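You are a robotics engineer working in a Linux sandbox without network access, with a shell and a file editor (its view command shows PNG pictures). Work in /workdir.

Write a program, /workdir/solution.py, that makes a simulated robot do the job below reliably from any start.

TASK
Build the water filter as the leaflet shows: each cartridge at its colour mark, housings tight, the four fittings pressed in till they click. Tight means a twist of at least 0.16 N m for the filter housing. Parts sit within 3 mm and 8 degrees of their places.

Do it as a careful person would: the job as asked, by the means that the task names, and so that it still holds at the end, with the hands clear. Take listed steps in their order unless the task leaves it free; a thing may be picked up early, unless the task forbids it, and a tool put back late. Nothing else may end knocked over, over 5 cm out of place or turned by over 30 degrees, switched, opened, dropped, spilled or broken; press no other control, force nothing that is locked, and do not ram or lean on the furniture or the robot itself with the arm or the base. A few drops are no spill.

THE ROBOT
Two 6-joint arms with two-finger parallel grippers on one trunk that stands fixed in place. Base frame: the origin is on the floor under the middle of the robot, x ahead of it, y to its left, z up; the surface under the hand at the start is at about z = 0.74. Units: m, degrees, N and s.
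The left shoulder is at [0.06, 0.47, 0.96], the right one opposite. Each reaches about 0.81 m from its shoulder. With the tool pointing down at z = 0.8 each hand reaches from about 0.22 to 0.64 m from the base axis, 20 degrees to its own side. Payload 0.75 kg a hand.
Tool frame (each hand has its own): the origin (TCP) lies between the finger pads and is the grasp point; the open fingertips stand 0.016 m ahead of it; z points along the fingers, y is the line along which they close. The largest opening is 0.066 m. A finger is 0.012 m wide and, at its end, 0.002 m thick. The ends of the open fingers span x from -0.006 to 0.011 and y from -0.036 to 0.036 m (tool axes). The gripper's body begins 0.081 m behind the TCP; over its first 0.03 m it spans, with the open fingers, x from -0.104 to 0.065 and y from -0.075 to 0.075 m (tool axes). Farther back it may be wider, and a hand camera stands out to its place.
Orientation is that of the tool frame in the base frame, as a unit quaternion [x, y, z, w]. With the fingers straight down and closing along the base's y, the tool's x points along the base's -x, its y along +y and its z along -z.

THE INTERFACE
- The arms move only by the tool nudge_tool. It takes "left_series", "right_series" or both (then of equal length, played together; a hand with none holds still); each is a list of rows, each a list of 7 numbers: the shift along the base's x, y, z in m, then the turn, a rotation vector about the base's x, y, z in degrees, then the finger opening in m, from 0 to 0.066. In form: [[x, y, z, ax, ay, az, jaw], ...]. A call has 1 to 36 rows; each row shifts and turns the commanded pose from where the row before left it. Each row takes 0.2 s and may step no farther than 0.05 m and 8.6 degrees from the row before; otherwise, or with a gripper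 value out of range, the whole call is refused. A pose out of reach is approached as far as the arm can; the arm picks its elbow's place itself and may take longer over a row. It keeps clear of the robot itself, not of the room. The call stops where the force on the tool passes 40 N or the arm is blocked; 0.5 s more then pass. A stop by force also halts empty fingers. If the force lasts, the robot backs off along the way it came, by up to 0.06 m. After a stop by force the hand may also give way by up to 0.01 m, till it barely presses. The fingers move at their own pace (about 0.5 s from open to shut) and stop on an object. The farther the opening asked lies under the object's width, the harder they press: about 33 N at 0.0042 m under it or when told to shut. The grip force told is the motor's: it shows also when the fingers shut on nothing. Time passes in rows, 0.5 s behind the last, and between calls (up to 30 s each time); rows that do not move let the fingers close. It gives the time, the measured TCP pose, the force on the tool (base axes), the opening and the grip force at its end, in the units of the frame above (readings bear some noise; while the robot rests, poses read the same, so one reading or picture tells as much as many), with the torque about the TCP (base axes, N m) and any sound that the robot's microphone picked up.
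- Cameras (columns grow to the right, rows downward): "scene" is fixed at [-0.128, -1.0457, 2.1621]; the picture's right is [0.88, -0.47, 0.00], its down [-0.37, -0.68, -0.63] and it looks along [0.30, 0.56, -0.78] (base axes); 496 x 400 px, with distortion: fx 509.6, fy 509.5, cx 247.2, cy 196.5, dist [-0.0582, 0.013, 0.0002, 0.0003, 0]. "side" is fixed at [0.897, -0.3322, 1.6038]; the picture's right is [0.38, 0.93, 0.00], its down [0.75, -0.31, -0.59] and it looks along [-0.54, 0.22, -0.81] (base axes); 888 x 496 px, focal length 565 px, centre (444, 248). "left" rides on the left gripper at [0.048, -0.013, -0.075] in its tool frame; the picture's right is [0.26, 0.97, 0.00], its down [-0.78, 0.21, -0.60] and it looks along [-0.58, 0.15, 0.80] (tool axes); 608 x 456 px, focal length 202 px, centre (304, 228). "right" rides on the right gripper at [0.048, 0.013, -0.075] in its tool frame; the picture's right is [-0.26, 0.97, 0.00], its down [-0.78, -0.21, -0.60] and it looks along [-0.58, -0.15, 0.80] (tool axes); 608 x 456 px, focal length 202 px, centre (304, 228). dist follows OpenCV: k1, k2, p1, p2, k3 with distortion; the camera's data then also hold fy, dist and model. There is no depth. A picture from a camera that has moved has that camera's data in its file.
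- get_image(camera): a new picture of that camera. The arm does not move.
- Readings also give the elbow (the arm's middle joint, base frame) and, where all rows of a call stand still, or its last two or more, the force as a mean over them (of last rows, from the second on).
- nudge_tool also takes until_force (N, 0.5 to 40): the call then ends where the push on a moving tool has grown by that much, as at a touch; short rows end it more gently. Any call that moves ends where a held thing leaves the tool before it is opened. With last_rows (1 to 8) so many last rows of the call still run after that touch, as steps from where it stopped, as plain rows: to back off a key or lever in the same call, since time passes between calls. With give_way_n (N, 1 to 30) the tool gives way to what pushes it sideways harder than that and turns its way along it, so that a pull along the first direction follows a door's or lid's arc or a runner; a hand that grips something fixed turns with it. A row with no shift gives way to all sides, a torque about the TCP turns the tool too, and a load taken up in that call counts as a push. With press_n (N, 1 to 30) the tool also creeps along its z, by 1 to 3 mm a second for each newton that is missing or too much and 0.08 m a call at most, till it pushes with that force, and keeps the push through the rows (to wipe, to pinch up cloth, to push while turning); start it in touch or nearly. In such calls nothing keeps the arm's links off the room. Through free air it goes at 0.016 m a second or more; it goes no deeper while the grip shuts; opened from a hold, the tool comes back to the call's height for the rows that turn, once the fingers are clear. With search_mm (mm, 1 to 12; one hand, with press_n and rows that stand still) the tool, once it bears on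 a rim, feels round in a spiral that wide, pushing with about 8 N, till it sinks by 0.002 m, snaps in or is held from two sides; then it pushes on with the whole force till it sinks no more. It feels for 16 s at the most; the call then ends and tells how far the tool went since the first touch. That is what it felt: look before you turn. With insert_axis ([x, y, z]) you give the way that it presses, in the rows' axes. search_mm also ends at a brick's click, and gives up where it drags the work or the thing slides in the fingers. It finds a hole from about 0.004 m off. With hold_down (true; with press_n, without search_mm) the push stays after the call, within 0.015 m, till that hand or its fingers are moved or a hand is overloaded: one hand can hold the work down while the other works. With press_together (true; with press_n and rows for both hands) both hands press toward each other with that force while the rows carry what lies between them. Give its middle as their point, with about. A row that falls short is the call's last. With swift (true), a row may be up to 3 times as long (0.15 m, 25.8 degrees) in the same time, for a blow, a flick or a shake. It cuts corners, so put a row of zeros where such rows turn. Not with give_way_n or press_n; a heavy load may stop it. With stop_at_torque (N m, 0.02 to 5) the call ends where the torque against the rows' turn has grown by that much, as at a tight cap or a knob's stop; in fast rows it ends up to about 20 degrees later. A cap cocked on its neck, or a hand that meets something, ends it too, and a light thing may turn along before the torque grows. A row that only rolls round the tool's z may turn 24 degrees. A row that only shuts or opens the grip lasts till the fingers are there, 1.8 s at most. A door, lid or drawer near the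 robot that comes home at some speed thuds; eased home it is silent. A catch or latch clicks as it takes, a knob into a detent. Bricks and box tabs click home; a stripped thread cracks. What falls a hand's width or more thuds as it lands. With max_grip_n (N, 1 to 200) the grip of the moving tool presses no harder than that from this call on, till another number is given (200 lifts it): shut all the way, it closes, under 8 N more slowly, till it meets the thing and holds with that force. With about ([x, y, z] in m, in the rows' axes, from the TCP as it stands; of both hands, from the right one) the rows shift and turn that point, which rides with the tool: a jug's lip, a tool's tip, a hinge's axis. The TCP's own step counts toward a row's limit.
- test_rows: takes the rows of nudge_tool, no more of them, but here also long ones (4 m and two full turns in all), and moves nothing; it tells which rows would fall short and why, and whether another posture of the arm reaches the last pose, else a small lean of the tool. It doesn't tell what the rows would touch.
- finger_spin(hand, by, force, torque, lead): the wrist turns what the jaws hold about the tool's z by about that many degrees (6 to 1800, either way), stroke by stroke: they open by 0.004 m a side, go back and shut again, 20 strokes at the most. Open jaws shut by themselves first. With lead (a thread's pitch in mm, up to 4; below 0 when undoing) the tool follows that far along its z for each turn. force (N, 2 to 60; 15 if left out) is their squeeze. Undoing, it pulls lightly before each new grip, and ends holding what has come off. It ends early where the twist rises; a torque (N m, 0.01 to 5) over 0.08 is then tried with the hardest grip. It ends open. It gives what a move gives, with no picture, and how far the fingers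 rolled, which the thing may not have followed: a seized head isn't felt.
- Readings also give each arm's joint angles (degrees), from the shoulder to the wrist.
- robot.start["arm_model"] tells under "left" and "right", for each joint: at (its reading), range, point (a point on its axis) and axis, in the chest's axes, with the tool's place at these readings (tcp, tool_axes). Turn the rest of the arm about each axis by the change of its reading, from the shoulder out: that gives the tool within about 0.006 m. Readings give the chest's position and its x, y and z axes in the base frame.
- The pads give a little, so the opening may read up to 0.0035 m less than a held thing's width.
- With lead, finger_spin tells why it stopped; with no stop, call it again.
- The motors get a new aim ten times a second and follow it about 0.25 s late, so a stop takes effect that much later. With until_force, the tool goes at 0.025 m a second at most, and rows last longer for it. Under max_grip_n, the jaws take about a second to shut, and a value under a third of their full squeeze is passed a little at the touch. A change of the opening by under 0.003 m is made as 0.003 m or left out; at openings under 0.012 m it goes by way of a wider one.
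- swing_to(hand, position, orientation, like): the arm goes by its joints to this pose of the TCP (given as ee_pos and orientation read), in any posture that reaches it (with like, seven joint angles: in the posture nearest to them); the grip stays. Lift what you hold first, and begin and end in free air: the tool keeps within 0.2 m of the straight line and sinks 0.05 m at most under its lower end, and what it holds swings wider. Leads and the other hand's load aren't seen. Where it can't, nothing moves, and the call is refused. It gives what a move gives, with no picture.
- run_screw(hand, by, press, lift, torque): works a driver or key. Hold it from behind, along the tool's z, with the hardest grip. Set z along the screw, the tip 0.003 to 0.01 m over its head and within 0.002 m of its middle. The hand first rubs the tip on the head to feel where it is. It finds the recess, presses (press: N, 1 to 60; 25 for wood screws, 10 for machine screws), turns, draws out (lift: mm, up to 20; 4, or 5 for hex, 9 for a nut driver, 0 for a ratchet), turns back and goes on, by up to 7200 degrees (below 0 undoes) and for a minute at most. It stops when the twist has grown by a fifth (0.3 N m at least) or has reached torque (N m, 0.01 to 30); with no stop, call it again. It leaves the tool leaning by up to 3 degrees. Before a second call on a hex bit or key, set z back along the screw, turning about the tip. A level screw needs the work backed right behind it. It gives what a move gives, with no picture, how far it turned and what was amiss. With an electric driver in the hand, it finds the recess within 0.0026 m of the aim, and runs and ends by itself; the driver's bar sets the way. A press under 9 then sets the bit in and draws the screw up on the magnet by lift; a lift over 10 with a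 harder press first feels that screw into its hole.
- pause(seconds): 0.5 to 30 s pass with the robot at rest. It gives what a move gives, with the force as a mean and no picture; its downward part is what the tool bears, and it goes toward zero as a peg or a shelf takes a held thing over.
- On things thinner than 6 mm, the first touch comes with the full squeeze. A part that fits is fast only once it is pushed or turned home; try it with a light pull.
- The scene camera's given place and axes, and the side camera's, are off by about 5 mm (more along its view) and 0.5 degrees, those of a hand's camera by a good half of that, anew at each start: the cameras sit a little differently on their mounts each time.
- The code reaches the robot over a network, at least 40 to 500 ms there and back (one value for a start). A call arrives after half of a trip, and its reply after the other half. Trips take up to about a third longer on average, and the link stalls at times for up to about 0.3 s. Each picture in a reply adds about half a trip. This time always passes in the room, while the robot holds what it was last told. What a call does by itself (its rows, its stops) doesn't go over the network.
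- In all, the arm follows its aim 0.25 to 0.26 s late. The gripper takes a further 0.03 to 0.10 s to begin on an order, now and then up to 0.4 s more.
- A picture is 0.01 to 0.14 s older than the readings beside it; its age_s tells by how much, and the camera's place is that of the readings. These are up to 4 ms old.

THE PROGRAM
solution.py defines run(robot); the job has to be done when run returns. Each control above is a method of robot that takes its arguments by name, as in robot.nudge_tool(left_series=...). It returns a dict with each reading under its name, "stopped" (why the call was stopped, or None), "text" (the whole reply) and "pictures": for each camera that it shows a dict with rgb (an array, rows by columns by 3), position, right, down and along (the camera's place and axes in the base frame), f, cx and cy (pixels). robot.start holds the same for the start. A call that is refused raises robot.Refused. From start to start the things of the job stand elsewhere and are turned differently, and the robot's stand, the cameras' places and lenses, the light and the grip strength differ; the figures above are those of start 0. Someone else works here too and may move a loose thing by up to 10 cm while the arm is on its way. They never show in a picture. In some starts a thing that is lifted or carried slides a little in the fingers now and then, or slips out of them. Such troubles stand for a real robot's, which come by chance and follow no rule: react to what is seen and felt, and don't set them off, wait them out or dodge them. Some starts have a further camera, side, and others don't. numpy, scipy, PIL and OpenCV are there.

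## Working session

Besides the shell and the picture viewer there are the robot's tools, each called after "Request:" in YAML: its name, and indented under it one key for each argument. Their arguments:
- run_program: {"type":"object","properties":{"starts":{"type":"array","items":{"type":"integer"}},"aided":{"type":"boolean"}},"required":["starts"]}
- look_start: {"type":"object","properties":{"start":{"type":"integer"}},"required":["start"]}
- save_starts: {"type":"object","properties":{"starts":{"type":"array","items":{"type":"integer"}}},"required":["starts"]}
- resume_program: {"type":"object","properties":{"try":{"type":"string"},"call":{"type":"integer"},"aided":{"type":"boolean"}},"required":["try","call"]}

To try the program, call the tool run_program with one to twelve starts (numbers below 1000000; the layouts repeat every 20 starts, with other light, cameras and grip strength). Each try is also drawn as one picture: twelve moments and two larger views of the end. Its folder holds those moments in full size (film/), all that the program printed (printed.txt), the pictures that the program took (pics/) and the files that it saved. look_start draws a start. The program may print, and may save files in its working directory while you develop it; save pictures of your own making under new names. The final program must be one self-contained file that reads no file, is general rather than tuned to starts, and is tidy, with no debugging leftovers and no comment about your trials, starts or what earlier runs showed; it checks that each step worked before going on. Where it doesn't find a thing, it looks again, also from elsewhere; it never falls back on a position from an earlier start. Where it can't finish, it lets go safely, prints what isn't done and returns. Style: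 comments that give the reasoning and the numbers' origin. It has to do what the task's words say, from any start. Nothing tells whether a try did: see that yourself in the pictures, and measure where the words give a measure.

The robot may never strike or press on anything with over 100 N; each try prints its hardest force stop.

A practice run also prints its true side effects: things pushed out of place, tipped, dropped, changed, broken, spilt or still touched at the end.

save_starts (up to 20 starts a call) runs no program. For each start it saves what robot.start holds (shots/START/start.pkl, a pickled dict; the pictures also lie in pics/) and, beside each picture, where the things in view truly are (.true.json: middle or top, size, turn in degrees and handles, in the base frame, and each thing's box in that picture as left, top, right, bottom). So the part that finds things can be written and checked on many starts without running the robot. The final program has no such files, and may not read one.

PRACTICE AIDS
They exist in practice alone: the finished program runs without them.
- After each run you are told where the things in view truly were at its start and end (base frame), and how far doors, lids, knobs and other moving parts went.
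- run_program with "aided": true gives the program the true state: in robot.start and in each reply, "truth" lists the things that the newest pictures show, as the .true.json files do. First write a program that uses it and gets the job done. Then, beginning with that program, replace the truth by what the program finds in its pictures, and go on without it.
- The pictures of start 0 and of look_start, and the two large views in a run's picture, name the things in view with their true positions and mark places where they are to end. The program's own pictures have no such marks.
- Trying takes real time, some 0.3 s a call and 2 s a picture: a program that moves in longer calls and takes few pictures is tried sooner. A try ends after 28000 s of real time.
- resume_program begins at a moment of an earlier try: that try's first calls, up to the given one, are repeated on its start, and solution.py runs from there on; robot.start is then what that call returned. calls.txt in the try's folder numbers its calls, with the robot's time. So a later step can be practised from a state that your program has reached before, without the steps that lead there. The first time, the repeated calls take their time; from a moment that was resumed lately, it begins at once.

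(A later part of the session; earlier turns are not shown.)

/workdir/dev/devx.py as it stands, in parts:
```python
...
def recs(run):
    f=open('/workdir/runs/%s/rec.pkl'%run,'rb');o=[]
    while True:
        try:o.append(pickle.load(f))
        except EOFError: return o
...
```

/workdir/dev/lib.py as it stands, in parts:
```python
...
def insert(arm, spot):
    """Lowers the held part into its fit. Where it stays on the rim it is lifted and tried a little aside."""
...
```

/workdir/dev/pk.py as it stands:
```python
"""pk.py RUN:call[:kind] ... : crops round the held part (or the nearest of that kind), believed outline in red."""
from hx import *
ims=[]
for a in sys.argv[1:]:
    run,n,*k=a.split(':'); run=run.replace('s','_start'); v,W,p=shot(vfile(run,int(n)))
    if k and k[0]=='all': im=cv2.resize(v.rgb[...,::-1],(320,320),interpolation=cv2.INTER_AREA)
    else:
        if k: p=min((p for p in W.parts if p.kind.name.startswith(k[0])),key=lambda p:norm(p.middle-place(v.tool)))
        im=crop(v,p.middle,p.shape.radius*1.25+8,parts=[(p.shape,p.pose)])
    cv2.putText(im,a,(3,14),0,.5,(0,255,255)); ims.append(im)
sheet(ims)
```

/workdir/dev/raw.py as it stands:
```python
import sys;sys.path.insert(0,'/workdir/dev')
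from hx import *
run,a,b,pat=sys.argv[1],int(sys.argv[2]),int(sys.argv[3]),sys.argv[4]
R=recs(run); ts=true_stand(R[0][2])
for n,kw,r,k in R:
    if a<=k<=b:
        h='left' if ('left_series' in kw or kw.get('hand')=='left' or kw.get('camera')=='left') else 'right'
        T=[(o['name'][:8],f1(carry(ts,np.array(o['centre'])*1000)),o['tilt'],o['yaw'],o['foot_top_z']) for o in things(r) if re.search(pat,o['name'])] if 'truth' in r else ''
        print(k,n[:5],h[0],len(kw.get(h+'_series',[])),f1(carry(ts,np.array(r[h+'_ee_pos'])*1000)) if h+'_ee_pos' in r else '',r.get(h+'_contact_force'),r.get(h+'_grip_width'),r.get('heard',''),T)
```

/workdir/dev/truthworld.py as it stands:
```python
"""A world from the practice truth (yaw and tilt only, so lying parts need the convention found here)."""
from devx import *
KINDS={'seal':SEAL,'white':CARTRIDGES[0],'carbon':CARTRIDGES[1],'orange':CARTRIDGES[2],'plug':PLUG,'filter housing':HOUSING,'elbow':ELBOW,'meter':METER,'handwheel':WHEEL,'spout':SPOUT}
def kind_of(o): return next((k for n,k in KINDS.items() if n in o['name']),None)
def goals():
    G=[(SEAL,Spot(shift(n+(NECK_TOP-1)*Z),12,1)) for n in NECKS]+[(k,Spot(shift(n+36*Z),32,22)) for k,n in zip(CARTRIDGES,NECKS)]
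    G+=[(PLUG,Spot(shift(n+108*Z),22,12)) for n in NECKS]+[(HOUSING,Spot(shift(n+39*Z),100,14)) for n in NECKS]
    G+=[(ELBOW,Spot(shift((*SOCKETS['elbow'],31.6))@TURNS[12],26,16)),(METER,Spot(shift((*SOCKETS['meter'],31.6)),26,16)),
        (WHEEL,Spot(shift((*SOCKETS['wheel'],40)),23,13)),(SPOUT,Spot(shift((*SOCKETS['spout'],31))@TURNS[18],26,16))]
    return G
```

View /workdir/runs/030_start36/film.png

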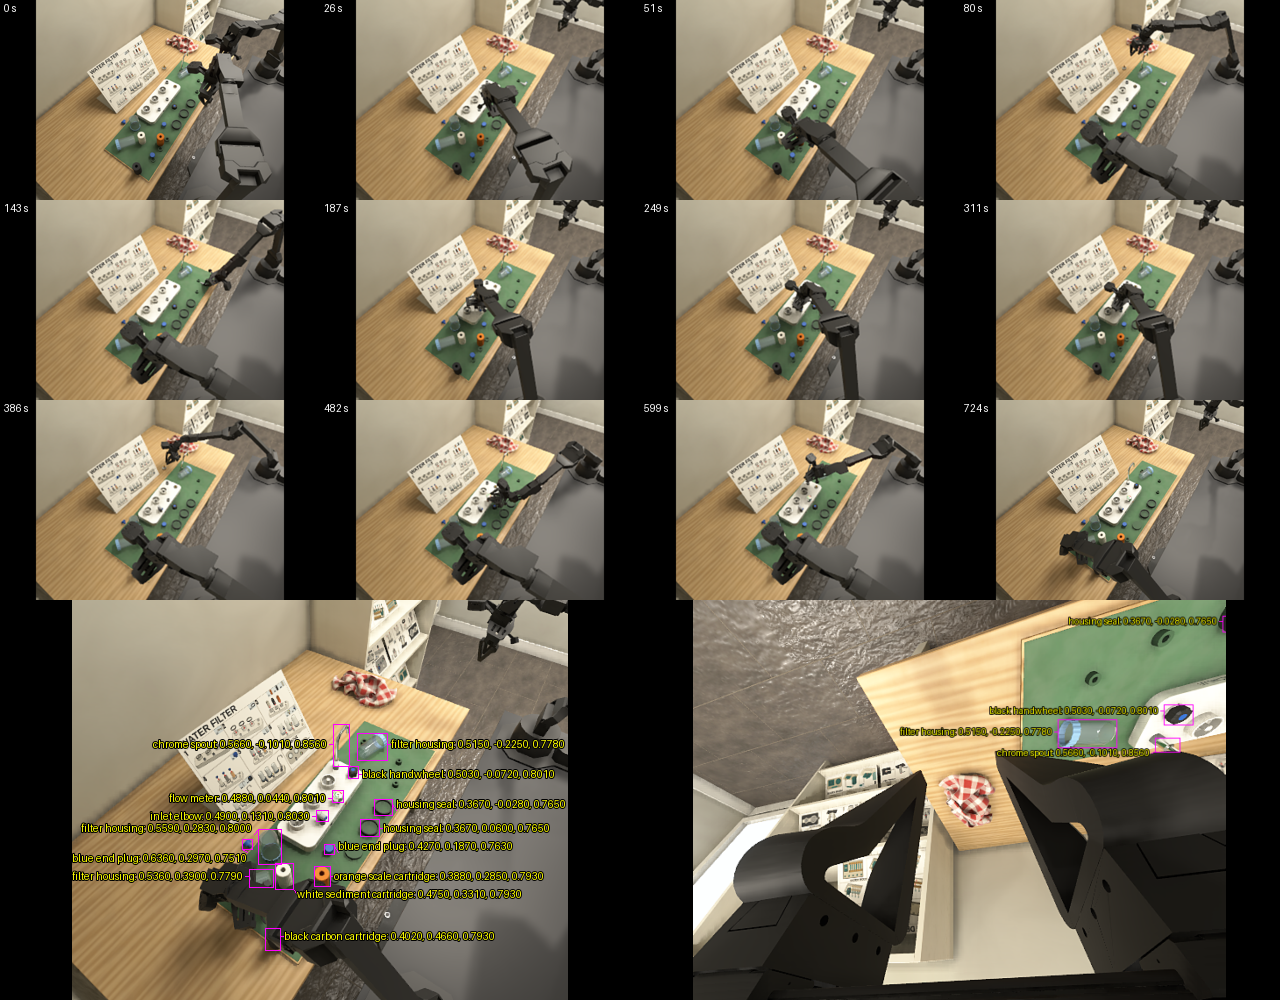

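```bash
cd /workdir && ls runs/030_start36 | grep -v '^v_'; tail -5 runs/030_start36/printed.txt; head -70 runs/030_start36/calls.txt | tail -18; grep -v 'LOW\|CHECKP' runs/030_start36/log.txt | cut -d' ' -f1,3- | cut -c1-150 | sed -n '60,140p' | grep -v 'push 1[28]\|push 2\|push 3\|route'
```

```text
calls.txt
ck_0.pkl
ck_13.pkl
ck_14.pkl
ck_15.pkl
ck_16.pkl
film
film.png
log.txt
pics
printed.txt
rec.pkl
solution.py
53 161.4 s nudge_tool
54 163.5 s nudge_tool
55 163.9 s get_image
56 166.0 s nudge_tool
57 169.4 s nudge_tool
58 175.7 s nudge_tool
59 180.4 s nudge_tool
60 180.8 s get_image
61 183.6 s nudge_tool
62 184.9 s nudge_tool
63 187.2 s nudge_tool
64 187.6 s get_image
65 192.1 s nudge_tool
66 192.5 s get_image
67 195.4 s nudge_tool
68 197.3 s nudge_tool
69 198.9 s nudge_tool
70 201.0 s nudge_tool
#122   let go
#122 TROUBLE the elbow did not click
#122  recover
#124   let go
#125 STEP elb12 [121.0 71.8 52.1] tilt 0 wall 1030
#127   confirm True 0.48 moved [2.1 0.1 -0.1] T-B[0.4 -1.4 0.0] t0/2 y-89/-179
#131   hold w14.5 lean 14 T-B[1.4 -1.0 1.0] t0/2 y-88/-179
#133   inhand 0.52/0.55 at [132.5 72.8 58.7] moved [1.0 -0.4 1.1] T-B[-0.1 -1.5 -0.4] t1/2 y-88/-178 w14.5
#137   push 1.5 err [0.9 0.3 -0.4 -0.0 -0.2 0.3] T-B[-0.4 -0.5 -0.7] t3/0 y-89/-180 Fz2.6 
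#138   inhand 0.42/0.48 at [130.1 72.2 40.1] moved [-0.5 0.3 -0.2] T-B[0.1 -0.8 -0.4] t3/1 y-89/180 w14.5
#139   push 5 err [0.6 0.9 0.5 -0.1 -0.2 -0.2] T-B[0.8 -1.2 0.5] t2/0 y-89/180 Fz6.1 
#145   let go
#145 TROUBLE the elbow did not click
#145  recover
#147 STEP elb12 [121.0 71.8 52.1] tilt 0 wall 1158
#149   confirm True 0.46 moved [1.4 0.7 -0.3] T-B[0.1 -1.0 0.2] t0/2 y-89/-180
#152   hold w14.5 lean 16 T-B[1.1 -0.7 1.2] t1/2 y-90/-180
#154   inhand 0.49/0.49 at [132.2 74.0 59.6] moved [1.1 0.5 1.5] T-B[-0.6 -1.9 -0.3] t1/2 y-90/180 w14.5
#158   push 1.5 err [0.9 0.6 0.2 -0.0 -0.3 0.0] T-B[-0.4 -1.9 -0.2] t2/0 y-90/180 Fz3.1 
#159   inhand 0.48/0.46 at [130.5 72.3 40.6] moved [-0.2 -0.2 -0.2] T-B[-0.2 -1.7 0.0] t2/1 y-90/-180 w14.5
#160   push 5 err [1.3 1.2 0.4 -0.1 -0.2 0.2] T-B[0.2 -1.4 0.5] t1/0 y-90/-180 Fz8.3 
#166   let go
#166 TROUBLE the elbow did not click
#166 FAILED elb12 the elbow did not click
#166  recover
#168 STEP met13 [311.4 -271.4 7.1] tilt 180 wall 1285
#171   confirm True 0.45 moved [-1.1 -1.6 0.1] T-B[2.2 1.5 -0.1] t180/180 y-171/136
#175   hold w6.7 lean 30 T-B[2.2 1.5 0.9] t180/180 y-171/136
#177   inhand 0.35/0.47 at [309.9 -273.8 50.4] moved [0.7 0.9 0.7] T-B[1.4 0.1 -0.4] t179/179 y-171/136 w6.7
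#179   inhand 0.47/0.51 at [180.1 -201.4 62.9] moved [0.1 -0.2 0.5] T-B[1.5 0.1 -0.9] t178/179 y127/74 w6.7
#180   push 1 err [-1.9 -1.8 1.3 -0.6 0.4 0.1] T-B[0.6 -0.1 -1.4] t178/179 y127/74 Fz6.7 
#181   let go
#183   confirm True 0.57 moved [0.7 -2.5 0.1] T-B[-1.3 1.3 -0.1] t180/177 y127/74
#186   hold w6.7 lean 48 T-B[-0.4 0.8 -0.1] t180/177 y127/74
#188   inhand 0.25/0.00 at [181.4 -202.3 63.0] moved [0.0 -0.1 -0.0] T-B[-1.0 1.1 0.0] t180/177 y127/74 w6.7
#190   inhand 0.11/0.00 at [50.3 -254.9 42.1] moved [0.1 0.1 0.2] T-B[1.3 0.6 0.6] t82/86 y-99/-82 w6.7
#191   push 1 err [0.2 0.4 -0.4 0.2 0.1 -0.4] T-B[0.9 1.1 0.5] t82/86 y-99/-82 Fz2.3 
#192   let go
#194   confirm True 0.41 moved [2.9 2.3 -1.3] T-B[0.3 1.1 2.4] t90/91 y-80/-81
#200   hold w30.4 lean 31 T-B[0.4 -0.1 2.4] t90/91 y-81/-81
#202   inhand 0.44/0.44 at [53.8 -251.3 42.2] moved [0.3 -0.1 0.1] T-B[0.8 0.1 1.6] t90/93 y-80/-81 w30.4
#204   inhand 0.35/0.38 at [121.4 -14.7 58.2] moved [0.5 -0.4 -0.5] T-B[-1.7 0.2 -0.2] t3/1 y-152/-94 w30.4
#207   push 1.5 err [1.2 0.2 5.0 0.2 -0.3 0.1] T-B[-3.0 0.5 0.3] t1/0 y-152/-94 Fz5.6 
#209   inhand 0.32/0.35 at [122.3 -16.3 46.8] moved [-0.1 0.2 0.1] T-B[-2.0 -0.2 0.1] t0/0 y-152/-94 w30.3
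#212   push 1.5 err [1.2 -1.0 -0.5 0.0 0.1 -0.0] T-B[-2.0 0.4 -0.2] t2/0 y-152/-94 Fz2.5 
#213   inhand 0.27/0.30 at [122.5 -15.3 39.8] moved [-0.0 0.2 -0.3] T-B[-1.9 0.1 0.2] t2/1 y-152/-94 w30.3
#214   push 1 err [1.8 -0.7 0.4 -0.0 0.0 0.0] T-B[-2.0 -0.1 0.6] t1/0 y-153/-94 Fz2.5 
#215   let go
#220   hunted meter q0.24 [120.9 -14.9 51.1] T-B[0.5 -0.5 -0.1] t0/0 y-153/-95
#222   confirm True 0.36 moved [0.3 -0.1 -0.3] T-B[0.2 -0.4 0.2] t0/1 y-153/-60
#224   confirm True 0.38 moved [0.3 0.4 -0.3] T-B[-0.0 -0.8 0.5] t0/2 y-153/-60
#226   hold w30.1 lean 28 T-B[-0.5 -0.9 0.5] t0/2 y-153/-60
#228   hold w30.1 lean 27 T-B[-0.7 -0.9 -0.9] t0/2 y-153/-61
#228   inhand 0.36/0.51 at [121.1 -14.1 60.9] moved [0.2 -0.0 2.1] T-B[-0.7 -0.9 -0.9] t0/2 y-153/-64 w30.1
```

```bash
cd /workdir && python3 dev/raw.py 030_start36 77 99 'elbow' | cut -c1-160;  python3 dev/raw.py 030_start36 212 239 'meter' | cut -c1-160; python3 dev/pk.py 030s36:55 030s36:60:elb 030s36:64 030s36:71 030s36:82:elb 030s36:90 030s27:112 030s35:115
```

```text
77 nudge l 4 [133.9 76.3 63.6] [3.2, -1.8, 34.1] 0.0145  [('inlet el', '[122.0 72.0 52.0]', 0, -90.0, [0.783, 0.824])]
78 nudge l 12 [122.5 76.5 95.1] [4.7, -4.4, -1.5] 0.0295  [('inlet el', '[122.0 72.0 52.0]', 0, -90.0, [0.783, 0.824])]
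79 swing l 0 [122.6 76.2 95.3] [1.2, 0.4, -0.4] 0.0295  [('inlet el', '[122.0 72.0 52.0]', 0, -90.0, [0.783, 0.824])]
80 swing r 0 [-61.2 -531.1 332.2] [-2.1, -1.4, -2.0] 0.0471  [('inlet el', '[122.0 72.0 52.0]', 0, -90.0, [0.783, 0.824])]
81 nudge l 10 [122.2 74.2 95.2] [-4.9, 2.8, 0.9] 0.0295  [('inlet el', '[122.0 72.0 52.0]', 0, -90.0, [0.783, 0.824])]
82 get_i l 0  None None  [('inlet el', '[122.0 72.0 52.0]', 0, -90.0, [0.783, 0.824])]
83 nudge l 8 [133.5 74.9 62.9] [-4.7, 4.0, 1.0] 0.0295  [('inlet el', '[122.0 72.0 52.0]', 0, -90.0, [0.783, 0.824])]
84 nudge l 1 [133.9 74.9 63.1] [-4.3, 4.1, 0.8] 0.0145  [('inlet el', '[122.0 72.0 53.0]', 1, -90.0, [0.783, 0.824])]
85 nudge l 7 [132.8 75.1 88.9] [-0.4, -1.5, -2.9] 0.0145  [('inlet el', '[121.0 72.0 79.0]', 1, -90.0, [0.809, 0.85])]
86 get_i l 0  None None  [('inlet el', '[121.0 72.0 79.0]', 1, -90.0, [0.809, 0.851])]
87 nudge l 7 [131.4 74.3 79.6] [4.9, -3.7, -1.9] 0.0145  [('inlet el', '[120.0 71.0 70.0]', 1, -89.0, [0.8, 0.841])]
88 nudge l 4 [131.8 75.2 79.4] [5.5, -4.7, -2.4] 0.0145  [('inlet el', '[120.0 72.0 69.0]', 1, -89.0, [0.8, 0.841])]
89 nudge l 6 [133.5 77.0 69.2] [-0.8, 0.8, 1.5] 0.0145  [('inlet el', '[122.0 73.0 59.0]', 1, -89.0, [0.789, 0.831])]
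90 get_i l 0  None None  [('inlet el', '[122.0 73.0 59.0]', 1, -89.0, [0.789, 0.831])]
91 nudge l 6 [132.9 80.0 62.7] [-1.7, 4.8, 10.0] 0.0145  [('inlet el', '[121.0 77.0 52.0]', 0, -89.0, [0.783, 0.824])]
92 nudge l 5 [133.6 79.4 62.5] [-6.1, 7.2, 17.3] 0.0145  [('inlet el', '[122.0 76.0 53.0]', 0, -89.0, [0.783, 0.824])]
93 nudge l 5 [133.8 79.4 62.4] [0.3, 2.6, 20.7] 0.0145  [('inlet el', '[122.0 76.0 53.0]', 0, -89.0, [0.783, 0.824])]
94 nudge l 5 [133.9 79.7 60.7] [-5.2, 6.7, 25.4] 0.0145  [('inlet el', '[122.0 76.0 53.0]', 1, -89.0, [0.783, 0.824])]
95 nudge l 5 [133.7 79.8 60.4] [2.6, 1.7, 22.7] 0.0145  [('inlet el', '[122.0 76.0 53.0]', 0, -89.0, [0.783, 0.824])]
96 nudge l 5 [133.9 79.9 60.3] [2.1, 0.7, 26.9] 0.0145  [('inlet el', '[122.0 76.0 52.0]', 0, -89.0, [0.783, 0.824])]
97 nudge l 12 [124.3 80.0 92.6] [5.4, -4.4, -1.5] 0.0304  [('inlet el', '[122.0 76.0 52.0]', 0, -89.0, [0.783, 0.824])]
98 swing l 0 [124.5 79.5 92.8] [2.4, -0.9, 0.1] 0.0304  [('inlet el', '[122.0 76.0 52.0]', 0, -89.0, [0.783, 0.824])]
99 nudge l 11 [112.7 78.6 135.6] [1.6, -1.3, -2.2] 0.0445  [('inlet el', '[122.0 76.0 52.0]', 0, -89.0, [0.783, 0.824])]
212 nudge r 6 [101.5 -14.4 71.0] [-1.4, -4.1, 2.5] 0.0303  [('flow met', '[120.0 -15.0 58.0]', 2, -152.0, [0.791, 0.828])]
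213 get_i r 0  None None  [('flow met', '[120.0 -15.0 58.0]', 2, -152.0, [0.79, 0.827])]
214 nudge r 6 [101.7 -13.8 64.7] [-1.1, -6.1, 2.5] 0.0303  [('flow met', '[120.0 -15.0 52.0]', 1, -153.0, [0.784, 0.821])]
215 nudge r 11 [72.7 -21.0 79.4] [3.9, 4.9, -3.6] 0.0464  [('flow met', '[121.0 -15.0 51.0]', 0, -153.0, [0.784, 0.82])]
216 nudge r 25 [56.7 -0.7 141.0] [-1.1, -1.4, -2.2] 0.0464  [('flow met', '[121.0 -15.0 51.0]', 0, -153.0, [0.784, 0.82])]
217 get_i r 0  None None  [('flow met', '[121.0 -15.0 51.0]', 0, -153.0, [0.784, 0.82])]
218 nudge r 24 [-59.6 -529.2 335.0] [2.9, 0.1, 2.5] 0.0464  [('flow met', '[121.0 -15.0 51.0]', 0, -153.0, [0.784, 0.82])]
219 nudge l 21 [121.2 46.5 132.2] [-4.8, 5.2, 0.0] 0.0304  [('flow met', '[121.0 -15.0 51.0]', 0, -153.0, [0.784, 0.82])]
220 get_i l 0  None None  [('flow met', '[121.0 -15.0 51.0]', 0, -153.0, [0.784, 0.82])]
221 nudge l 34 [119.4 3.9 90.0] [-4.8, 3.1, 0.8] 0.0465  [('flow met', '[121.0 -15.0 51.0]', 0, -153.0, [0.784, 0.82])]
222 get_i l 0  None None  [('flow met', '[121.0 -15.0 51.0]', 0, -153.0, [0.784, 0.82])]
223 nudge l 12 [116.7 0.3 92.7] [6.9, -4.1, -1.6] 0.0465  [('flow met', '[121.0 -15.0 51.0]', 0, -153.0, [0.784, 0.82])]
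224 get_i l 0  None None  [('flow met', '[121.0 -15.0 51.0]', 0, -153.0, [0.784, 0.82])]
225 nudge l 8 [122.3 -13.8 62.6] [-5.5, 4.8, 0.9] 0.0465  [('flow met', '[121.0 -15.0 51.0]', 0, -153.0, [0.784, 0.82])]
226 nudge l 1 [122.2 -14.4 62.6] [-5.5, 5.3, 1.4] 0.0301  [('flow met', '[121.0 -15.0 51.0]', 0, -153.0, [0.784, 0.82])]
227 nudge l 7 [121.0 -13.4 88.9] [0.0, 0.0, -3.3] 0.0301  [('flow met', '[120.0 -14.0 78.0]', 1, -153.0, [0.811, 0.847])]
228 get_i l 0  None None  [('flow met', '[120.0 -14.0 78.0]', 0, -153.0, [0.811, 0.847])]
229 nudge l 20 [124.0 -12.1 85.6] [-5.2, 6.0, -0.1] 0.0301  [('flow met', '[120.0 -16.0 75.0]', 2, -87.0, [0.807, 0.845])]
230 get_i l 0  None None  [('flow met', '[120.0 -16.0 74.0]', 2, -87.0, [0.807, 0.844])]
231 nudge l 6 [124.8 -12.0 80.5] [4.8, -6.2, -1.7] 0.0301  [('flow met', '[121.0 -16.0 70.0]', 1, -88.0, [0.802, 0.839])]
232 nudge l 4 [124.2 -12.4 79.3] [0.4, -0.8, 1.0] 0.0301  [('flow met', '[120.0 -16.0 68.0]', 1, -88.0, [0.801, 0.838])]
233 nudge l 4 [124.1 -11.9 77.9] [-2.3, 2.6, 0.7] 0.0301  [('flow met', '[120.0 -16.0 67.0]', 1, -88.0, [0.8, 0.836])]
234 nudge l 6 [125.0 -10.9 66.8] [1.0, -0.8, 2.1] 0.0301  [('flow met', '[121.0 -15.0 56.0]', 1, -88.0, [0.788, 0.825])]
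235 get_i l 0  None None  [('flow met', '[121.0 -15.0 56.0]', 1, -88.0, [0.788, 0.825])]
236 nudge l 7 [125.8 -10.9 61.8] [-4.7, 5.9, 8.2] 0.0301  [('flow met', '[121.0 -15.0 51.0]', 2, -88.0, [0.783, 0.821])]
237 nudge l 4 [125.7 -10.8 60.8] [-4.1, 3.7, 15.2] 0.0301 snap [('flow met', '[121.0 -15.0 50.0]', 1, -87.0, [0.783, 0.819])]
238 nudge l 4 [125.3 -10.8 60.8] [0.2, 0.8, 6.3] 0.0301  [('flow met', '[121.0 -15.0 50.0]', 1, -87.0, [0.783, 0.819])]
239 nudge l 11 [124.8 -10.8 61.0] [-4.8, 6.2, -0.1] 0.0301  [('flow met', '[121.0 -15.0 50.0]', 0, -81.0, [0.783, 0.819])]
```

View /tmp/p.png

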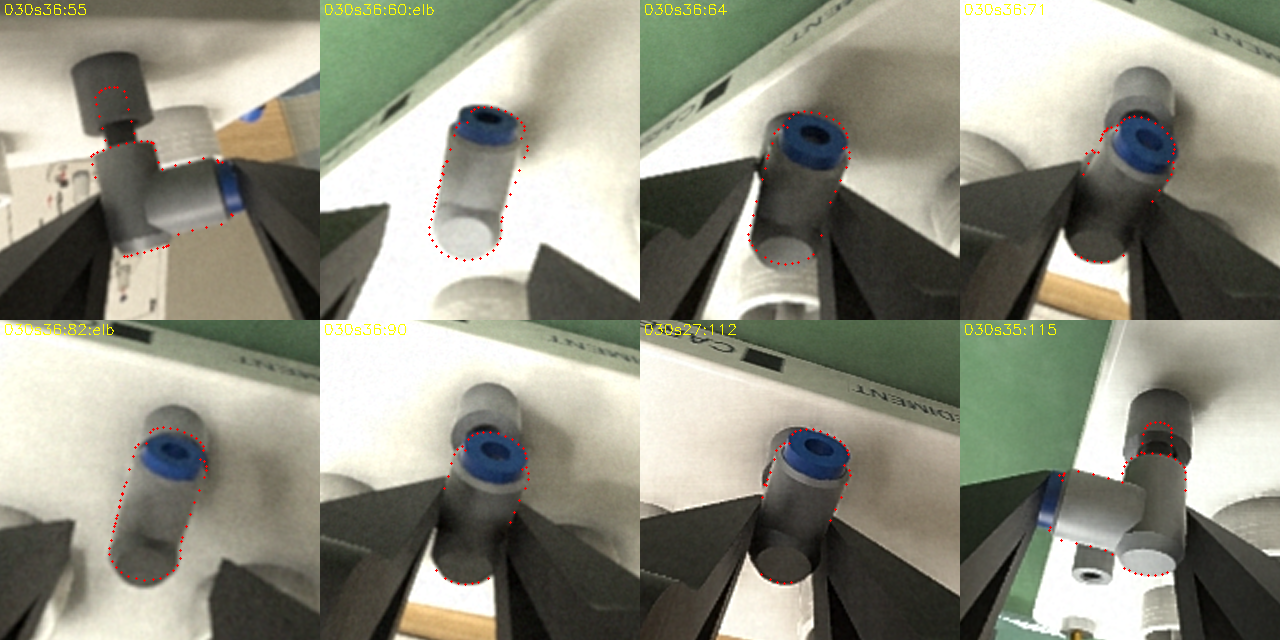

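```bash
cd /workdir && python3 - <<'E'
import sys;sys.path.insert(0,'/workdir/dev')
from hx import *
R=recs('030_start22')
for k in (250,251,252,253):
    n,kw,r,_=R[k]; print(k,r['time']-R[k-1][2]['time'],r['right_wrist_torque'],r['right_contact_force']); print(np.array(kw['right_series'])*[1000,1000,1000,1,1,1,1000])
for run in sorted(glob.glob('runs/030_*')):
    R=recs(run.split('/')[1]); o=[]
    for k,(n,kw,r,_) in enumerate(R):
        rows=kw.get('left_series') or kw.get('right_series')
        if rows and len(rows)>4 and rows[2][6]-rows[1][6]>0.005: o.append('%.1f'%(r['time']-R[k-1][2]['time']-0.2*len(rows)))
    print(run[5:],' '.join(o))
E
```

```text
Traceback (most recent call last):
  File "<stdin>", line 5, in <module>
KeyError: 'time'
```

```bash
cd /workdir && f(){ grep -v 'LOW\|CHECKP' runs/030_start$1/log.txt | awk -v a=$2 -v b=$3 '{n=substr($1,2)+0} n>=a && n<=b' | cut -d' ' -f1,3- | cut -c1-145; }; f 35 119 200 | head -40; echo; f 27 152 213 | grep -v route
```

```text
#119   let go
#119 DONE elb12 in 100
#119 STEP met13 [238.2 -328.4 18.0] tilt 0 wall 889
#119 TROUBLE no room to grasp the meter
#119  make room for meter
#124   hunted spout q1.04 [190.4 -338.9 70.8] T-B[0.1 -1.5 0.2] t4/4 y-90/-89
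#124  route spout 1.6 right row 788  
#126   confirm True 0.55 moved [0.0 0.0 0.0] T-B[0.1 -1.5 0.2] t4/4 y-90/-89
#128   hold w8.6 lean 27 T-B[0.3 -1.3 0.3] t4/4 y-90/-89
#130   inhand 0.50/0.50 at [189.9 -304.8 25.9] moved [0.0 0.0 -0.0] T-B[-0.1 -1.5 1.2] t3/4 y-89/-89 w8.6
#130  route spout 0.5 right row 788  
#132   inhand 0.48/0.50 at [189.4 -304.9 26.1] moved [-0.0 0.0 0.0] T-B[0.4 -0.7 1.0] t1/0 y-53/-54 w8.6
#135   push 1.5 err [-0.8 -0.1 -2.1 -0.1 0.6 -0.2] T-B[0.7 -0.6 1.3] t1/1 y-53/-54 Fz1.7 
#136   inhand 0.44/0.49 at [188.6 -305.1 6.9] moved [-0.0 0.0 0.0] T-B[0.7 -0.6 1.3] t1/1 y-53/-54 w8.6
#137   push 1 err [-0.9 -0.3 -0.5 0.0 0.5 -0.2] T-B[0.9 -0.4 1.7] t1/0 y-53/-54 Fz3.8 
#138   let go
#138  route meter 13.5 right row 771 [([45, -290, 0], 0)] 
#142   confirm True 0.50 moved [-0.4 -0.3 0.4] T-B[0.6 0.2 -0.4] t0/1 y-42/49
#144   hold w30.6 lean 59 T-B[0.0 0.2 -0.4] t0/1 y-42/49
#146   inhand 0.39/0.44 at [237.4 -329.8 26.3] moved [-0.1 0.4 -0.2] T-B[-0.1 -0.2 -0.3] t0/2 y-42/49 w30.6
#146  route meter 1.8 right row 770  
#146 TROUBLE no free way for the arm
#146  recover
#148 TROUBLE no free way for the arm
#148  recover
#150 TROUBLE no free way for the arm
#150  recover
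#152 TROUBLE no free way for the arm
#152  recover
#154 TROUBLE no free way for the arm
#154 FAILED met13 no free way for the arm
#154  recover
#156 TROUBLE no free way for the arm
#156 ABORT Traceback (most recent call last):
#156 END cpu 83 wall 1109

#152   sent r {'may_stop': True}  {'heard': 'snap'}
#152   push 18 err [0.1 -0.8 -0.9 -0.3 -0.1 0.1] T-B[-0.2 -0.1 1.3] t1/0 y-91/0 Fz20.5 
#153   push 9.0 err [0.1 -0.9 -1.1 -0.2 0.1 0.1] T-B[-0.2 -0.1 1.5] t0/0 y-91/0 Fz7.7 
#154   let go
#154 DONE met13 in 76
#154 STEP spo14 [232.9 -135.0 106.0] tilt 0 wall 1176
#193   hunted spout q0.66 [237.5 -131.8 103.8] T-B[-4.0 -4.6 3.2] t0/4 y-8/1
#196   confirm True 0.33 moved [0.0 0.0 0.0] T-B[-4.0 -4.6 3.2] t0/4 y-8/1
#199   hold w6.8 lean 46 T-B[-0.2 -4.6 2.0] t0/4 y-8/1
#201   inhand 0.50/0.43 at [198.4 -133.3 56.0] moved [-0.0 -0.0 -0.0] T-B[0.1 -5.9 1.5] t2/4 y-10/1 w6.5
#203   inhand 0.40/0.40 at [202.9 -133.6 55.9] moved [-0.0 -0.0 -0.0] T-B[-7.2 0.5 0.1] t2/0 y-102/-90 w6.5
#206   push 1.5 err [-1.8 -0.8 -2.1 0.1 0.1 0.0] T-B[-9.5 0.3 -0.8] t4/0 y-102/-90 Fz2.2 
#207   inhand 0.33/0.28 at [201.8 -133.1 37.8] moved [-0.0 -0.0 -0.0] T-B[-9.5 0.3 -0.8] t4/0 y-102/-90 w6.2
#208   push 5 err [1.9 -0.4 2.4 0.6 -0.2 -0.2] T-B[-8.1 0.9 -0.0] t0/1 y-102/-90 Fz9.3 
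#209   push 12 err [2.2 -0.6 2.1 0.3 -0.1 -0.4] T-B[-8.4 1.0 0.1] t0/0 y-102/-90 Fz15.7 
#210   push 18 err [1.7 -1.4 1.5 0.8 0.3 -0.4] T-B[-9.0 0.9 0.9] t0/1 y-102/-90 Fz12.7 
#211   sent r {'may_stop': True}  {'heard': 'snap'}
#211   push 24 err [2.7 -1.8 0.5 0.9 0.3 -0.5] T-B[-8.9 1.3 0.9] t0/1 y-102/-90 Fz25.7 
#212   push 12.0 err [2.5 -1.2 0.2 0.4 0.4 -0.4] T-B[-8.8 0.6 0.9] t0/1 y-102/-90 Fz15.5 
#213   let go
#213 DONE spo14 in 181
#213 STEP han15 [27.0 -379.5 10.2] tilt 0 wall 1581
```

```bash
cd /workdir && cat > /tmp/t.py <<'E'
import sys;sys.path.insert(0,'/workdir/dev')
from hx import *
R=recs('030_start22')
def dt(R,k): return R[k][2]['time']-next(R[j][2]['time'] for j in range(k-1,-1,-1) if 'time' in R[j][2])
for k in (251,252,253):
    n,kw,r,_=R[k]; print(k,dt(R,k),r['right_wrist_torque'],r['right_contact_force']); print(np.array(kw['right_series'])*[1000,1000,1000,1,1,1,1000])
for run in sorted(glob.glob('runs/030_*')):
    R=recs(run.split('/')[1]); o=[]
    for k,(n,kw,r,_) in enumerate(R):
        rows=kw.get('left_series') or kw.get('right_series')
        if rows and len(rows)>4 and rows[2][6]-rows[1][6]>0.005: o.append('%.1f'%(dt(R,k)-0.2*len(rows)))
    print(run[5:],' '.join(o))
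E
python3 /tmp/t.py; grep -v 'LOW\|CHECKP' runs/030_start27/log.txt | grep -n 'spout\|spo14' | cut -c1-150; for k in 22 32 36; do grep -B3 'DONE spo' runs/030_start$k/log.txt | head -2| cut -c1-130; done
```

```text
251 1.8999999999999773 [0.2, -0.26, -0.03] [-5.5, -8.9, 16.3]
[[ -5.    -6.5  -20.5   -1.98   1.02   0.13   0.  ]
 [  0.6    0.1   -0.3   -0.07   0.13  -0.06   0.  ]
 [  0.5    0.2   -0.3   -0.07   0.12  -0.06   0.  ]
 [ -0.    -0.     0.     0.    -0.    -0.     0.  ]
 [ -0.    -0.     0.     0.    -0.    -0.     0.  ]]
252 2.0 [0.22, -0.15, 0.3] [-1.2, 1.7, 0.5]
[[ 4.2   7.4  34.6   2.6  -1.84  0.02  0.  ]
 [ 0.4  -0.    0.4   0.15  0.15 -0.23  0.  ]
 [ 0.4  -0.1   0.3   0.14  0.14 -0.21  0.  ]
 [-0.    0.    0.   -0.   -0.    0.    0.  ]
 [-0.    0.    0.   -0.   -0.    0.    0.  ]]
253 3.2999999999999545 [-0.01, 0.05, 0.04] [6.8, 7.4, -2.0]
[[-1.8   5.6   9.1   0.99 -0.99  0.44  0.  ]
 [ 0.   -0.   -0.    0.    0.   -0.    0.  ]
 [ 0.    0.   -0.   -0.    0.   -0.   47.  ]
 [ 3.3  -1.    8.7   0.54 -0.53 -0.18 47.  ]
 [-0.1  -4.3   3.9  -0.01 -0.01 -0.02 47.  ]
 [-0.4  -9.8   8.9  -0.02 -0.01 -0.04 47.  ]
 [-0.3  -6.3   5.8  -0.01 -0.01 -0.02 47.  ]
 [-0.1  -3.3   3.   -0.01 -0.01 -0.01 47.  ]
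 [-0.1  -1.7   1.6  -0.   -0.   -0.01 47.  ]
 [ 0.   -0.    0.   -0.   -0.    0.   47.  ]
 [ 0.   -0.    0.   -0.   -0.    0.   47.  ]]
030_start20 1.0 0.6 0.6 1.1 0.8 0.8 0.8 0.8 0.8 0.8 0.9 0.9 0.8 1.0 0.8 0.6 0.7 0.9 0.8 0.8 0.8 0.7 0.8 0.7
030_start21 1.1 1.0 1.2 1.1 1.1 1.2 1.1 1.0
030_start22 0.9 1.1 1.1 1.2 1.2 1.2 1.0 1.1
030_start25 0.8 0.9 0.8 1.2 0.8 0.9 0.8 0.8 0.9 0.8 1.1 0.9
030_start26 0.9 0.9 0.9 0.9 0.9
030_start27 1.0 1.0 0.8 0.9 0.9 0.9 1.0 0.9 0.9
030_start29 0.8 0.8 0.8 0.7 0.8 0.8 0.8 0.9
030_start31 0.6 0.8 0.6 0.6 0.7 0.7 0.9
030_start32 1.2 1.3 1.4 1.2 1.2 1.3 1.2 1.0 1.0
030_start35 0.9 0.9 0.9 0.9
030_start36 1.0 1.1 1.1 1.1 1.1 1.1 1.1 1.1 1.2
030_start38 1.0 0.7 0.8 0.8 0.8 1.0 0.8 0.7 0.8 0.8 0.8 0.8 0.8 0.6 0.8 0.8 0.8 0.8 0.8 0.8 0.8 0.8 0.8 0.8 0.8
1:#44 t132   hunted spout q0.84 [190.2 -338.9 70.8] T-B[0.2 -1.5 0.2] t4/4 y-90/-90
6:#44 t132  route spout 1.6 right row 788  
10:#53 t158  route spout 0.5 right row 788  
70:#154 t372 STEP spo14 [232.9 -135.0 106.0] tilt 0 wall 1176
71:#193 t500   hunted spout q0.66 [237.5 -131.8 103.8] T-B[-4.0 -4.6 3.2] t0/4 y-8/1
72:#193 t500  route spout 2.0 right row 535  
76:#201 t528  route spout 0.7 right row 535  
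87:#213 t553 DONE spo14 in 181
#190 t498   push 30 err [2.5 -4.3 -3.6 1.0 0.8 -1.0] T-B[-6.6 2.4 5.1] t0/1 y-87/-91 Fz20.7 
#191 t500   push 15.0 err [2.3 -4.1 -3.6 0.5 0.7 -0.9] T-B[-6.4 2.1 4.8] t0/1 y-87/-91 Fz8.0 
#221 t610   push 18 err [-0.7 0.8 0.7 0.2 -0.2 0.1] T-B[0.7 -1.7 0.5] t0/0 y-89/-90 Fz22.5 
#222 t612   push 9.0 err [-0.7 0.8 0.8 0.3 -0.1 -0.0] T-B[0.7 -1.8 0.4] t0/0 y-89/-90 Fz13.3 
#271 t628    turned 6 T-B[-8.6 -0.4 3.4] t0/0 y-88/-83 -0.14
#272 t631    turned 0 T-B[-6.0 0.3 3.4] t0/1 y-88/-89 0.11
```

```bash
cd /workdir && f(){ grep -v 'LOW\|CHECKP\|route' runs/030_start$1/log.txt | awk -v a=$2 -v b=$3 '{n=substr($1,2)+0} n>=a && n<=b' | cut -d' ' -f1,3- | cut -c1-125; }; f 22 163 192; echo; f 36 243 273; echo; f 27 44 60; echo; f 21 197 240 | head -20
```

```text
#164   hunted spout q1.00 [190.1 -338.9 70.8] T-B[0.3 -1.5 0.2] t4/4 y-90/-90
#166   confirm True 0.44 moved [0.0 0.0 0.0] T-B[0.3 -1.5 0.2] t4/4 y-90/-90
#169   hold w8.1 lean 44 T-B[-2.9 0.7 2.2] t4/4 y-88/-90
#171   inhand 0.36/0.52 at [189.3 -305.6 25.0] moved [0.0 0.1 -0.1] T-B[-5.9 1.5 -0.8] t4/4 y-89/-90 w6.3
#173   inhand 0.32/0.45 at [200.8 -132.8 53.7] moved [0.0 0.0 0.0] T-B[-5.9 1.0 -2.0] t4/1 y-89/-90 w6.3
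#179   push 1.5 err [4.8 -0.5 10.5 -0.2 -1.3 0.1] T-B[-3.9 1.3 -1.6] t2/1 y-88/-90 Fz10.7 
#181   inhand 0.33/0.43 at [204.4 -135.2 49.4] moved [0.0 0.0 0.0] T-B[-5.0 0.6 -1.6] t1/1 y-88/-90 w6.1
#184   push 1.5 err [0.9 -2.1 -3.4 -0.5 0.3 -0.3] T-B[-4.2 0.8 -1.9] t1/1 y-87/-90 Fz2.5 
#185   inhand 0.20/0.37 at [204.3 -135.4 36.7] moved [0.0 0.0 0.0] T-B[-4.2 0.8 -1.9] t1/1 y-87/-90 w6.1
#186   push 5 err [1.3 -2.8 4.0 -0.4 -0.6 -0.3] T-B[-4.3 0.5 -2.2] t0/1 y-87/-90 Fz13.0 
#187   push 12 err [2.0 -3.5 2.0 -0.2 -0.2 -0.7] T-B[-5.0 1.3 -0.1] t0/0 y-87/-91 Fz16.3 
#188   push 18 err [2.4 -3.8 -2.2 -0.3 0.2 -0.7] T-B[-6.5 1.5 4.1] t0/0 y-87/-90 Fz19.6 
#189   push 24 err [2.2 -4.2 -2.3 0.6 0.4 -1.0] T-B[-6.2 2.2 4.7] t0/1 y-87/-91 Fz17.3 
#190   sent r {'may_stop': True}  {'heard': 'snap'}
#190   push 30 err [2.5 -4.3 -3.6 1.0 0.8 -1.0] T-B[-6.6 2.4 5.1] t0/1 y-87/-91 Fz20.7 
#191   push 15.0 err [2.3 -4.1 -3.6 0.5 0.7 -0.9] T-B[-6.4 2.1 4.8] t0/1 y-87/-91 Fz8.0 
#192   let go
#192 DONE spo14 in 71
#192 STEP met13 [42.1 -148.6 18.2] tilt 0 wall 1763

#246   hunted spout q0.88 [190.2 -338.9 70.8] T-B[0.2 -1.5 0.2] t4/4 y-90/-90
#248   confirm True 0.43 moved [0.0 0.0 0.0] T-B[0.2 -1.5 0.2] t4/4 y-90/-90
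#251   hold w6.6 lean 44 T-B[-3.6 1.2 1.3] t4/4 y-89/-90
#253   inhand 0.21/0.33 at [180.2 -308.1 2.1] moved [0.0 0.0 0.0] T-B[-5.2 1.0 0.7] t6/4 y-89/-90 w6.5
#255   inhand 0.38/0.44 at [198.4 -127.3 55.9] moved [0.0 0.0 0.0] T-B[-5.0 0.3 1.2] t4/0 y-88/-88 w6.3
#258   push 1.5 err [2.8 0.4 7.6 -0.1 -1.0 0.0] T-B[-2.8 0.4 1.4] t1/1 y-88/-88 Fz7.0 
#260   inhand 0.35/0.38 at [198.6 -129.8 47.0] moved [0.0 0.0 0.0] T-B[-2.5 0.7 1.0] t1/0 y-88/-88 w6.1
#264   push 1.5 err [-1.0 -1.8 -6.4 -0.6 0.4 -0.2] T-B[-3.2 0.4 1.1] t1/1 y-88/-88 Fz3.7 
#265   inhand 0.35/0.28 at [198.3 -131.2 33.7] moved [0.1 0.0 0.1] T-B[-3.3 0.4 1.0] t1/1 y-88/-88 w6.1
#266   push 5 err [0.2 -2.0 0.6 -0.5 -0.2 -0.3] T-B[-3.9 0.1 1.2] t0/1 y-88/-88 Fz11.1 
#267   push 12 err [0.2 -2.1 0.4 -0.2 0.3 -0.7] T-B[-3.8 0.2 1.5] t0/0 y-88/-89 Fz11.8 
#268   push 18 err [-0.1 -1.9 0.2 0.3 0.3 -0.5] T-B[-4.6 0.1 1.9] t0/0 y-88/-89 Fz14.3 
#269   sent r {'may_stop': True}  {'heard': 'snap'}
#269   push 24 err [0.4 -2.3 -3.6 0.2 0.5 -0.4] T-B[-5.2 -0.5 4.7] t0/1 y-88/-88 Fz23.0 
#270   push 12.0 err [0.3 -2.9 -2.7 0.2 0.6 -0.7] T-B[-5.0 0.1 3.8] t0/1 y-88/-89 Fz4.4 
#270    before T-B[-5.0 0.1 3.8] t0/1 y-88/-89 -0.13
#271    turned 6 T-B[-8.6 -0.4 3.4] t0/0 y-88/-83 -0.14
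#272    turned 0 T-B[-6.0 0.3 3.4] t0/1 y-88/-89 0.11
#273   let go
#273 DONE spo14 in 78
#273 STEP han15 [73.5 -12.4 10.2] tilt 0 wall 2056

#44   hunted spout q0.84 [190.2 -338.9 70.8] T-B[0.2 -1.5 0.2] t4/4 y-90/-90
#44 stock ora1.47 plu1.31 plu1.05 plu0.98 hou1.00 hou0.91 hou0.92 bla1.09 sea1.05 sea0.93 sea0.91 whi1.31 han1.09 elb1.09 met
#44 STEP elb12 [225.0 -304.1 8.0] tilt 90 wall 418
#44 TROUBLE no room to grasp the elbow
#44  make room for elbow
#46   confirm True 0.49 moved [0.0 0.0 0.0] T-B[0.2 -1.5 0.2] t4/4 y-90/-90
#51   hold w8.6 lean 27 T-B[0.9 -0.9 1.2] t3/4 y-92/-90
#53   inhand 0.42/0.39 at [190.1 -305.6 24.0] moved [-0.0 -0.0 -0.0] T-B[0.4 -1.0 0.9] t3/4 y-92/-90 w8.6
#55   inhand 0.37/0.39 at [204.7 -128.6 62.0] moved [-0.0 -0.1 -0.0] T-B[2.0 0.1 0.8] t1/1 y-7/-5 w8.6

#198   confirm True 0.48 moved [0.0 0.0 0.0] T-B[0.1 -1.5 0.2] t4/4 y-90/-89
#201   hold w15.2 lean 45 T-B[0.1 -1.5 0.2] t4/4 y-90/-89
#201 TROUBLE the spout slipped out of the fingers
#201  recover
#205   inhand 0.28/0.41 at [204.8 -133.8 59.4] moved [0.0 -0.1 0.0] T-B[-1.7 -3.3 -1.5] t2/0 y-18/-25 w6.3
#210   push 1.5 err [1.8 1.9 10.4 0.9 -0.7 -0.2] T-B[-0.5 -1.4 -2.5] t2/1 y-19/-26 Fz9.1 
#212   inhand 0.27/0.47 at [203.6 -134.4 50.4] moved [0.0 -0.0 0.0] T-B[-0.5 -1.7 -1.5] t4/0 y-18/-25 w5.9
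#214   push 1.5 err [1.7 2.2 10.1 0.7 -0.7 -0.2] T-B[-0.6 -0.2 -2.2] t6/1 y-19/-26 Fz9.2 
#219   push 1.5 err [1.6 3.3 10.0 1.0 -0.6 -0.3] T-B[0.4 -0.1 -3.0] t9/1 y-19/-26 Fz9.7 
#221   push 1.5 err [1.6 2.7 9.5 0.9 -0.7 -0.1] T-B[0.7 2.1 -2.6] t13/1 y-19/-25 Fz9.0 
#226   push 1.5 err [-2.8 -2.3 -7.0 -0.7 0.7 0.3] T-B[0.9 2.0 -2.8] t16/1 y-19/-25 Fz2.6 
#227   inhand 0.29/0.27 at [198.9 -136.8 33.1] moved [-0.0 0.0 0.0] T-B[1.0 1.9 -2.9] t16/1 y-19/-25 w5.9
#229   inhand 0.23/0.31 at [203.7 -136.1 45.5] moved [0.0 -0.0 0.0] T-B[0.6 2.0 -2.4] t15/0 y-19/-25 w5.9
#233   push 1.5 err [-1.2 -0.9 -5.2 -0.3 0.3 0.2] T-B[0.5 2.2 -2.8] t15/0 y-19/-25 Fz2.1 
#234   inhand 0.23/0.29 at [203.9 -136.5 34.9] moved [-0.0 0.0 0.0] T-B[0.5 2.2 -2.8] t15/0 y-19/-25 w5.9
#235   push 1 err [1.7 -1.0 1.8 0.0 -0.1 -0.3] T-B[1.3 1.6 -2.7] t15/0 y-19/-26 Fz5.2 
#236   let go
#236 STEP spo14 [230.6 -146.9 106.0] tilt 0 wall 2027
```

```bash
cd /workdir && f(){ grep -v 'LOW\|CHECKP\|route' runs/030_start$1/log.txt | awk -v a=$2 -v b=$3 '{n=substr($1,2)+0} n>=a && n<=b' | cut -d' ' -f1,3- | cut -c1-125; }; f 22 192 214; echo; f 32 149 177;  echo; f 27 119 150;
```

```text
#192   let go
#192 DONE spo14 in 71
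#192 STEP met13 [42.1 -148.6 18.2] tilt 0 wall 1763
#194   confirm True 0.61 moved [-3.3 -1.1 0.1] T-B[-1.3 1.2 -0.3] t0/0 y-9/78
#198   hold w30.3 lean 30 T-B[-0.5 1.1 -0.3] t1/0 y-8/78
#200   inhand 0.47/0.51 at [42.0 -147.6 29.7] moved [0.9 0.5 -0.1] T-B[-1.5 0.4 0.3] t0/1 y-9/83 w30.3
#202   inhand 0.38/0.40 at [130.8 -14.7 60.7] moved [0.6 1.2 0.6] T-B[-0.3 0.2 -0.8] t1/0 y-92/1 w30.3
#208   push 1.5 err [-2.1 -0.5 -2.8 -0.2 0.0 0.1] T-B[0.5 -0.1 -0.9] t1/0 y-92/0 Fz2.2 
#209   inhand 0.30/0.27 at [123.6 -18.9 37.4] moved [-0.9 -0.4 -0.4] T-B[1.4 0.3 -0.5] t1/1 y-92/3 w30.3
#210   push 5 err [-1.9 0.1 1.6 -0.2 -0.0 0.3] T-B[0.7 0.5 -0.3] t0/0 y-95/0 Fz11.9 
#211   push 12 err [-1.7 0.1 1.5 -0.2 0.1 -0.1] T-B[0.5 0.5 -0.2] t0/0 y-95/-0 Fz19.6 
#212   sent r {'may_stop': True}  {'heard': 'snap'}
#212   push 18 err [-1.8 -0.1 0.8 -0.3 0.2 -0.0] T-B[0.6 0.7 -0.5] t0/0 y-95/-0 Fz23.3 
#213   push 9.0 err [-1.9 0.0 0.7 -0.1 0.0 -0.1] T-B[0.7 0.6 -0.4] t0/0 y-95/-0 Fz15.2 
#214   let go
#214 DONE met13 in 50
#214 STEP elb12 [59.2 -94.2 8.2] tilt 90 wall 1921

#149   sent r {'may_stop': True}  {'heard': 'snap'}
#149   push 12 err [-0.5 -0.3 0.4 0.2 -0.1 -0.1] T-B[0.9 0.2 -0.4] t0/0 Fz16.8 
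#150   push 6.0 err [-0.5 -0.2 0.5 0.1 0.1 -0.0] T-B[0.9 0.2 -0.6] t0/0 Fz9.3 
#151   let go
#151 DONE han15 in 40
#151 STEP elb12 [113.9 -234.9 8.1] tilt 90 wall 1469
#153   confirm True 0.91 moved [-0.4 0.7 0.1] T-B[0.0 -0.3 -0.2] t90/90 y141/38
#156   hold w32.0 lean 0 T-B[1.3 -1.0 0.8] t90/90 y-143/38
#158   inhand 0.53/0.57 at [94.5 -224.1 34.3] moved [0.5 -0.3 -0.2] T-B[0.5 -0.7 0.5] t90/90 y-143/39 w32.0
#160   inhand 0.47/0.49 at [34.8 -169.1 36.6] moved [1.1 -0.4 0.3] T-B[-0.4 0.1 -0.5] t91/90 y43/-144 w32.0
#161   push 1 err [-0.5 0.6 0.7 0.0 0.1 -0.5] T-B[-0.0 0.7 0.3] t90/90 y37/-145 Fz5.5 
#162   let go
#164   confirm True 0.51 moved [-1.7 -0.5 1.6] T-B[0.1 0.8 -1.6] t90/89 y-34/-147
#166   hold w32.0 lean 44 T-B[0.6 0.5 -1.6] t90/89 y-112/-147
#168   inhand 0.47/0.47 at [33.2 -169.6 36.6] moved [0.2 0.3 -0.2] T-B[-0.4 0.7 -0.8] t90/89 y-110/-146 w32.0
#170   inhand 0.54/0.57 at [130.9 70.1 57.4] moved [-0.1 0.4 0.0] T-B[1.1 -0.6 0.1] t1/0 y-90/180 w32.0
#172   push 1.5 err [-0.4 0.4 -0.2 0.1 -0.1 -0.2] T-B[0.3 -0.0 0.1] t1/0 y-89/180 Fz2.9 
#173   inhand 0.54/0.56 at [128.6 71.6 40.5] moved [-0.1 0.1 0.1] T-B[0.4 -0.1 0.0] t1/0 y-89/180 w32.0
#174   push 5 err [-0.5 0.7 1.5 -0.0 -0.2 0.3] T-B[1.4 -0.3 0.4] t0/0 y-89/-180 Fz9.2 
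#175   sent r {'may_stop': True}  {'heard': 'snap'}
#175   push 12 err [-0.6 0.7 0.3 0.0 -0.2 0.2] T-B[0.5 -0.3 0.6] t0/0 y-89/-180 Fz15.5 
#176   push 6.0 err [-1.0 0.7 0.4 -0.1 0.2 -0.0] T-B[0.9 -0.2 0.5] t0/0 y-89/180 Fz5.3 
#177   let go
#177 DONE elb12 in 65
#177 STEP met13 [126.1 -293.3 18.2] tilt 0 wall 1670

#119   confirm True 0.54 moved [0.3 -0.9 0.3] T-B[0.1 0.7 -0.5] t0/0 y96/-173
#122   hold w30.2 lean 45 T-B[0.1 0.7 -0.5] t0/0 y97/-173
#124   inhand 0.31/0.29 at [53.5 -325.8 28.3] moved [-0.4 0.1 -0.0] T-B[1.1 0.7 -0.3] t0/1 y97/-173 w30.2
#127   inhand 0.42/0.43 at [129.6 -17.1 58.9] moved [0.1 0.1 -0.1] T-B[-0.1 0.7 0.1] t2/0 y-91/-0 w30.2
#132   push 1.5 err [0.1 1.9 6.7 0.4 -0.4 0.0] T-B[-0.1 0.3 -0.4] t2/1 y-91/0 Fz9.0 
#134   inhand 0.37/0.43 at [128.9 -16.7 45.7] moved [0.0 -0.2 0.4] T-B[0.5 0.4 -0.7] t3/3 y-91/-0 w30.2
#138   push 1.5 err [0.6 1.3 5.8 0.6 -0.1 -0.2] T-B[-0.6 -0.3 -0.5] t4/1 y-91/0 Fz9.2 
#143   push 1.5 err [0.6 1.3 5.1 0.5 0.0 -0.2] T-B[-0.7 -0.2 -0.8] t4/0 y-91/0 Fz5.2 
#148   push 1.5 err [-0.4 -0.6 -2.1 -0.3 0.2 -0.1] T-B[-0.4 -0.4 -0.6] t4/0 y-91/0 Fz4.0 
#149   inhand 0.27/0.50 at [129.8 -14.2 37.9] moved [-0.1 0.3 -0.7] T-B[-0.3 -0.7 0.1] t4/2 y-91/0 w30.2
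#150   push 5 err [0.6 0.8 5.8 0.3 0.2 0.1] T-B[-0.6 -0.9 0.5] t5/0 y-91/0 Fz12.5 
```

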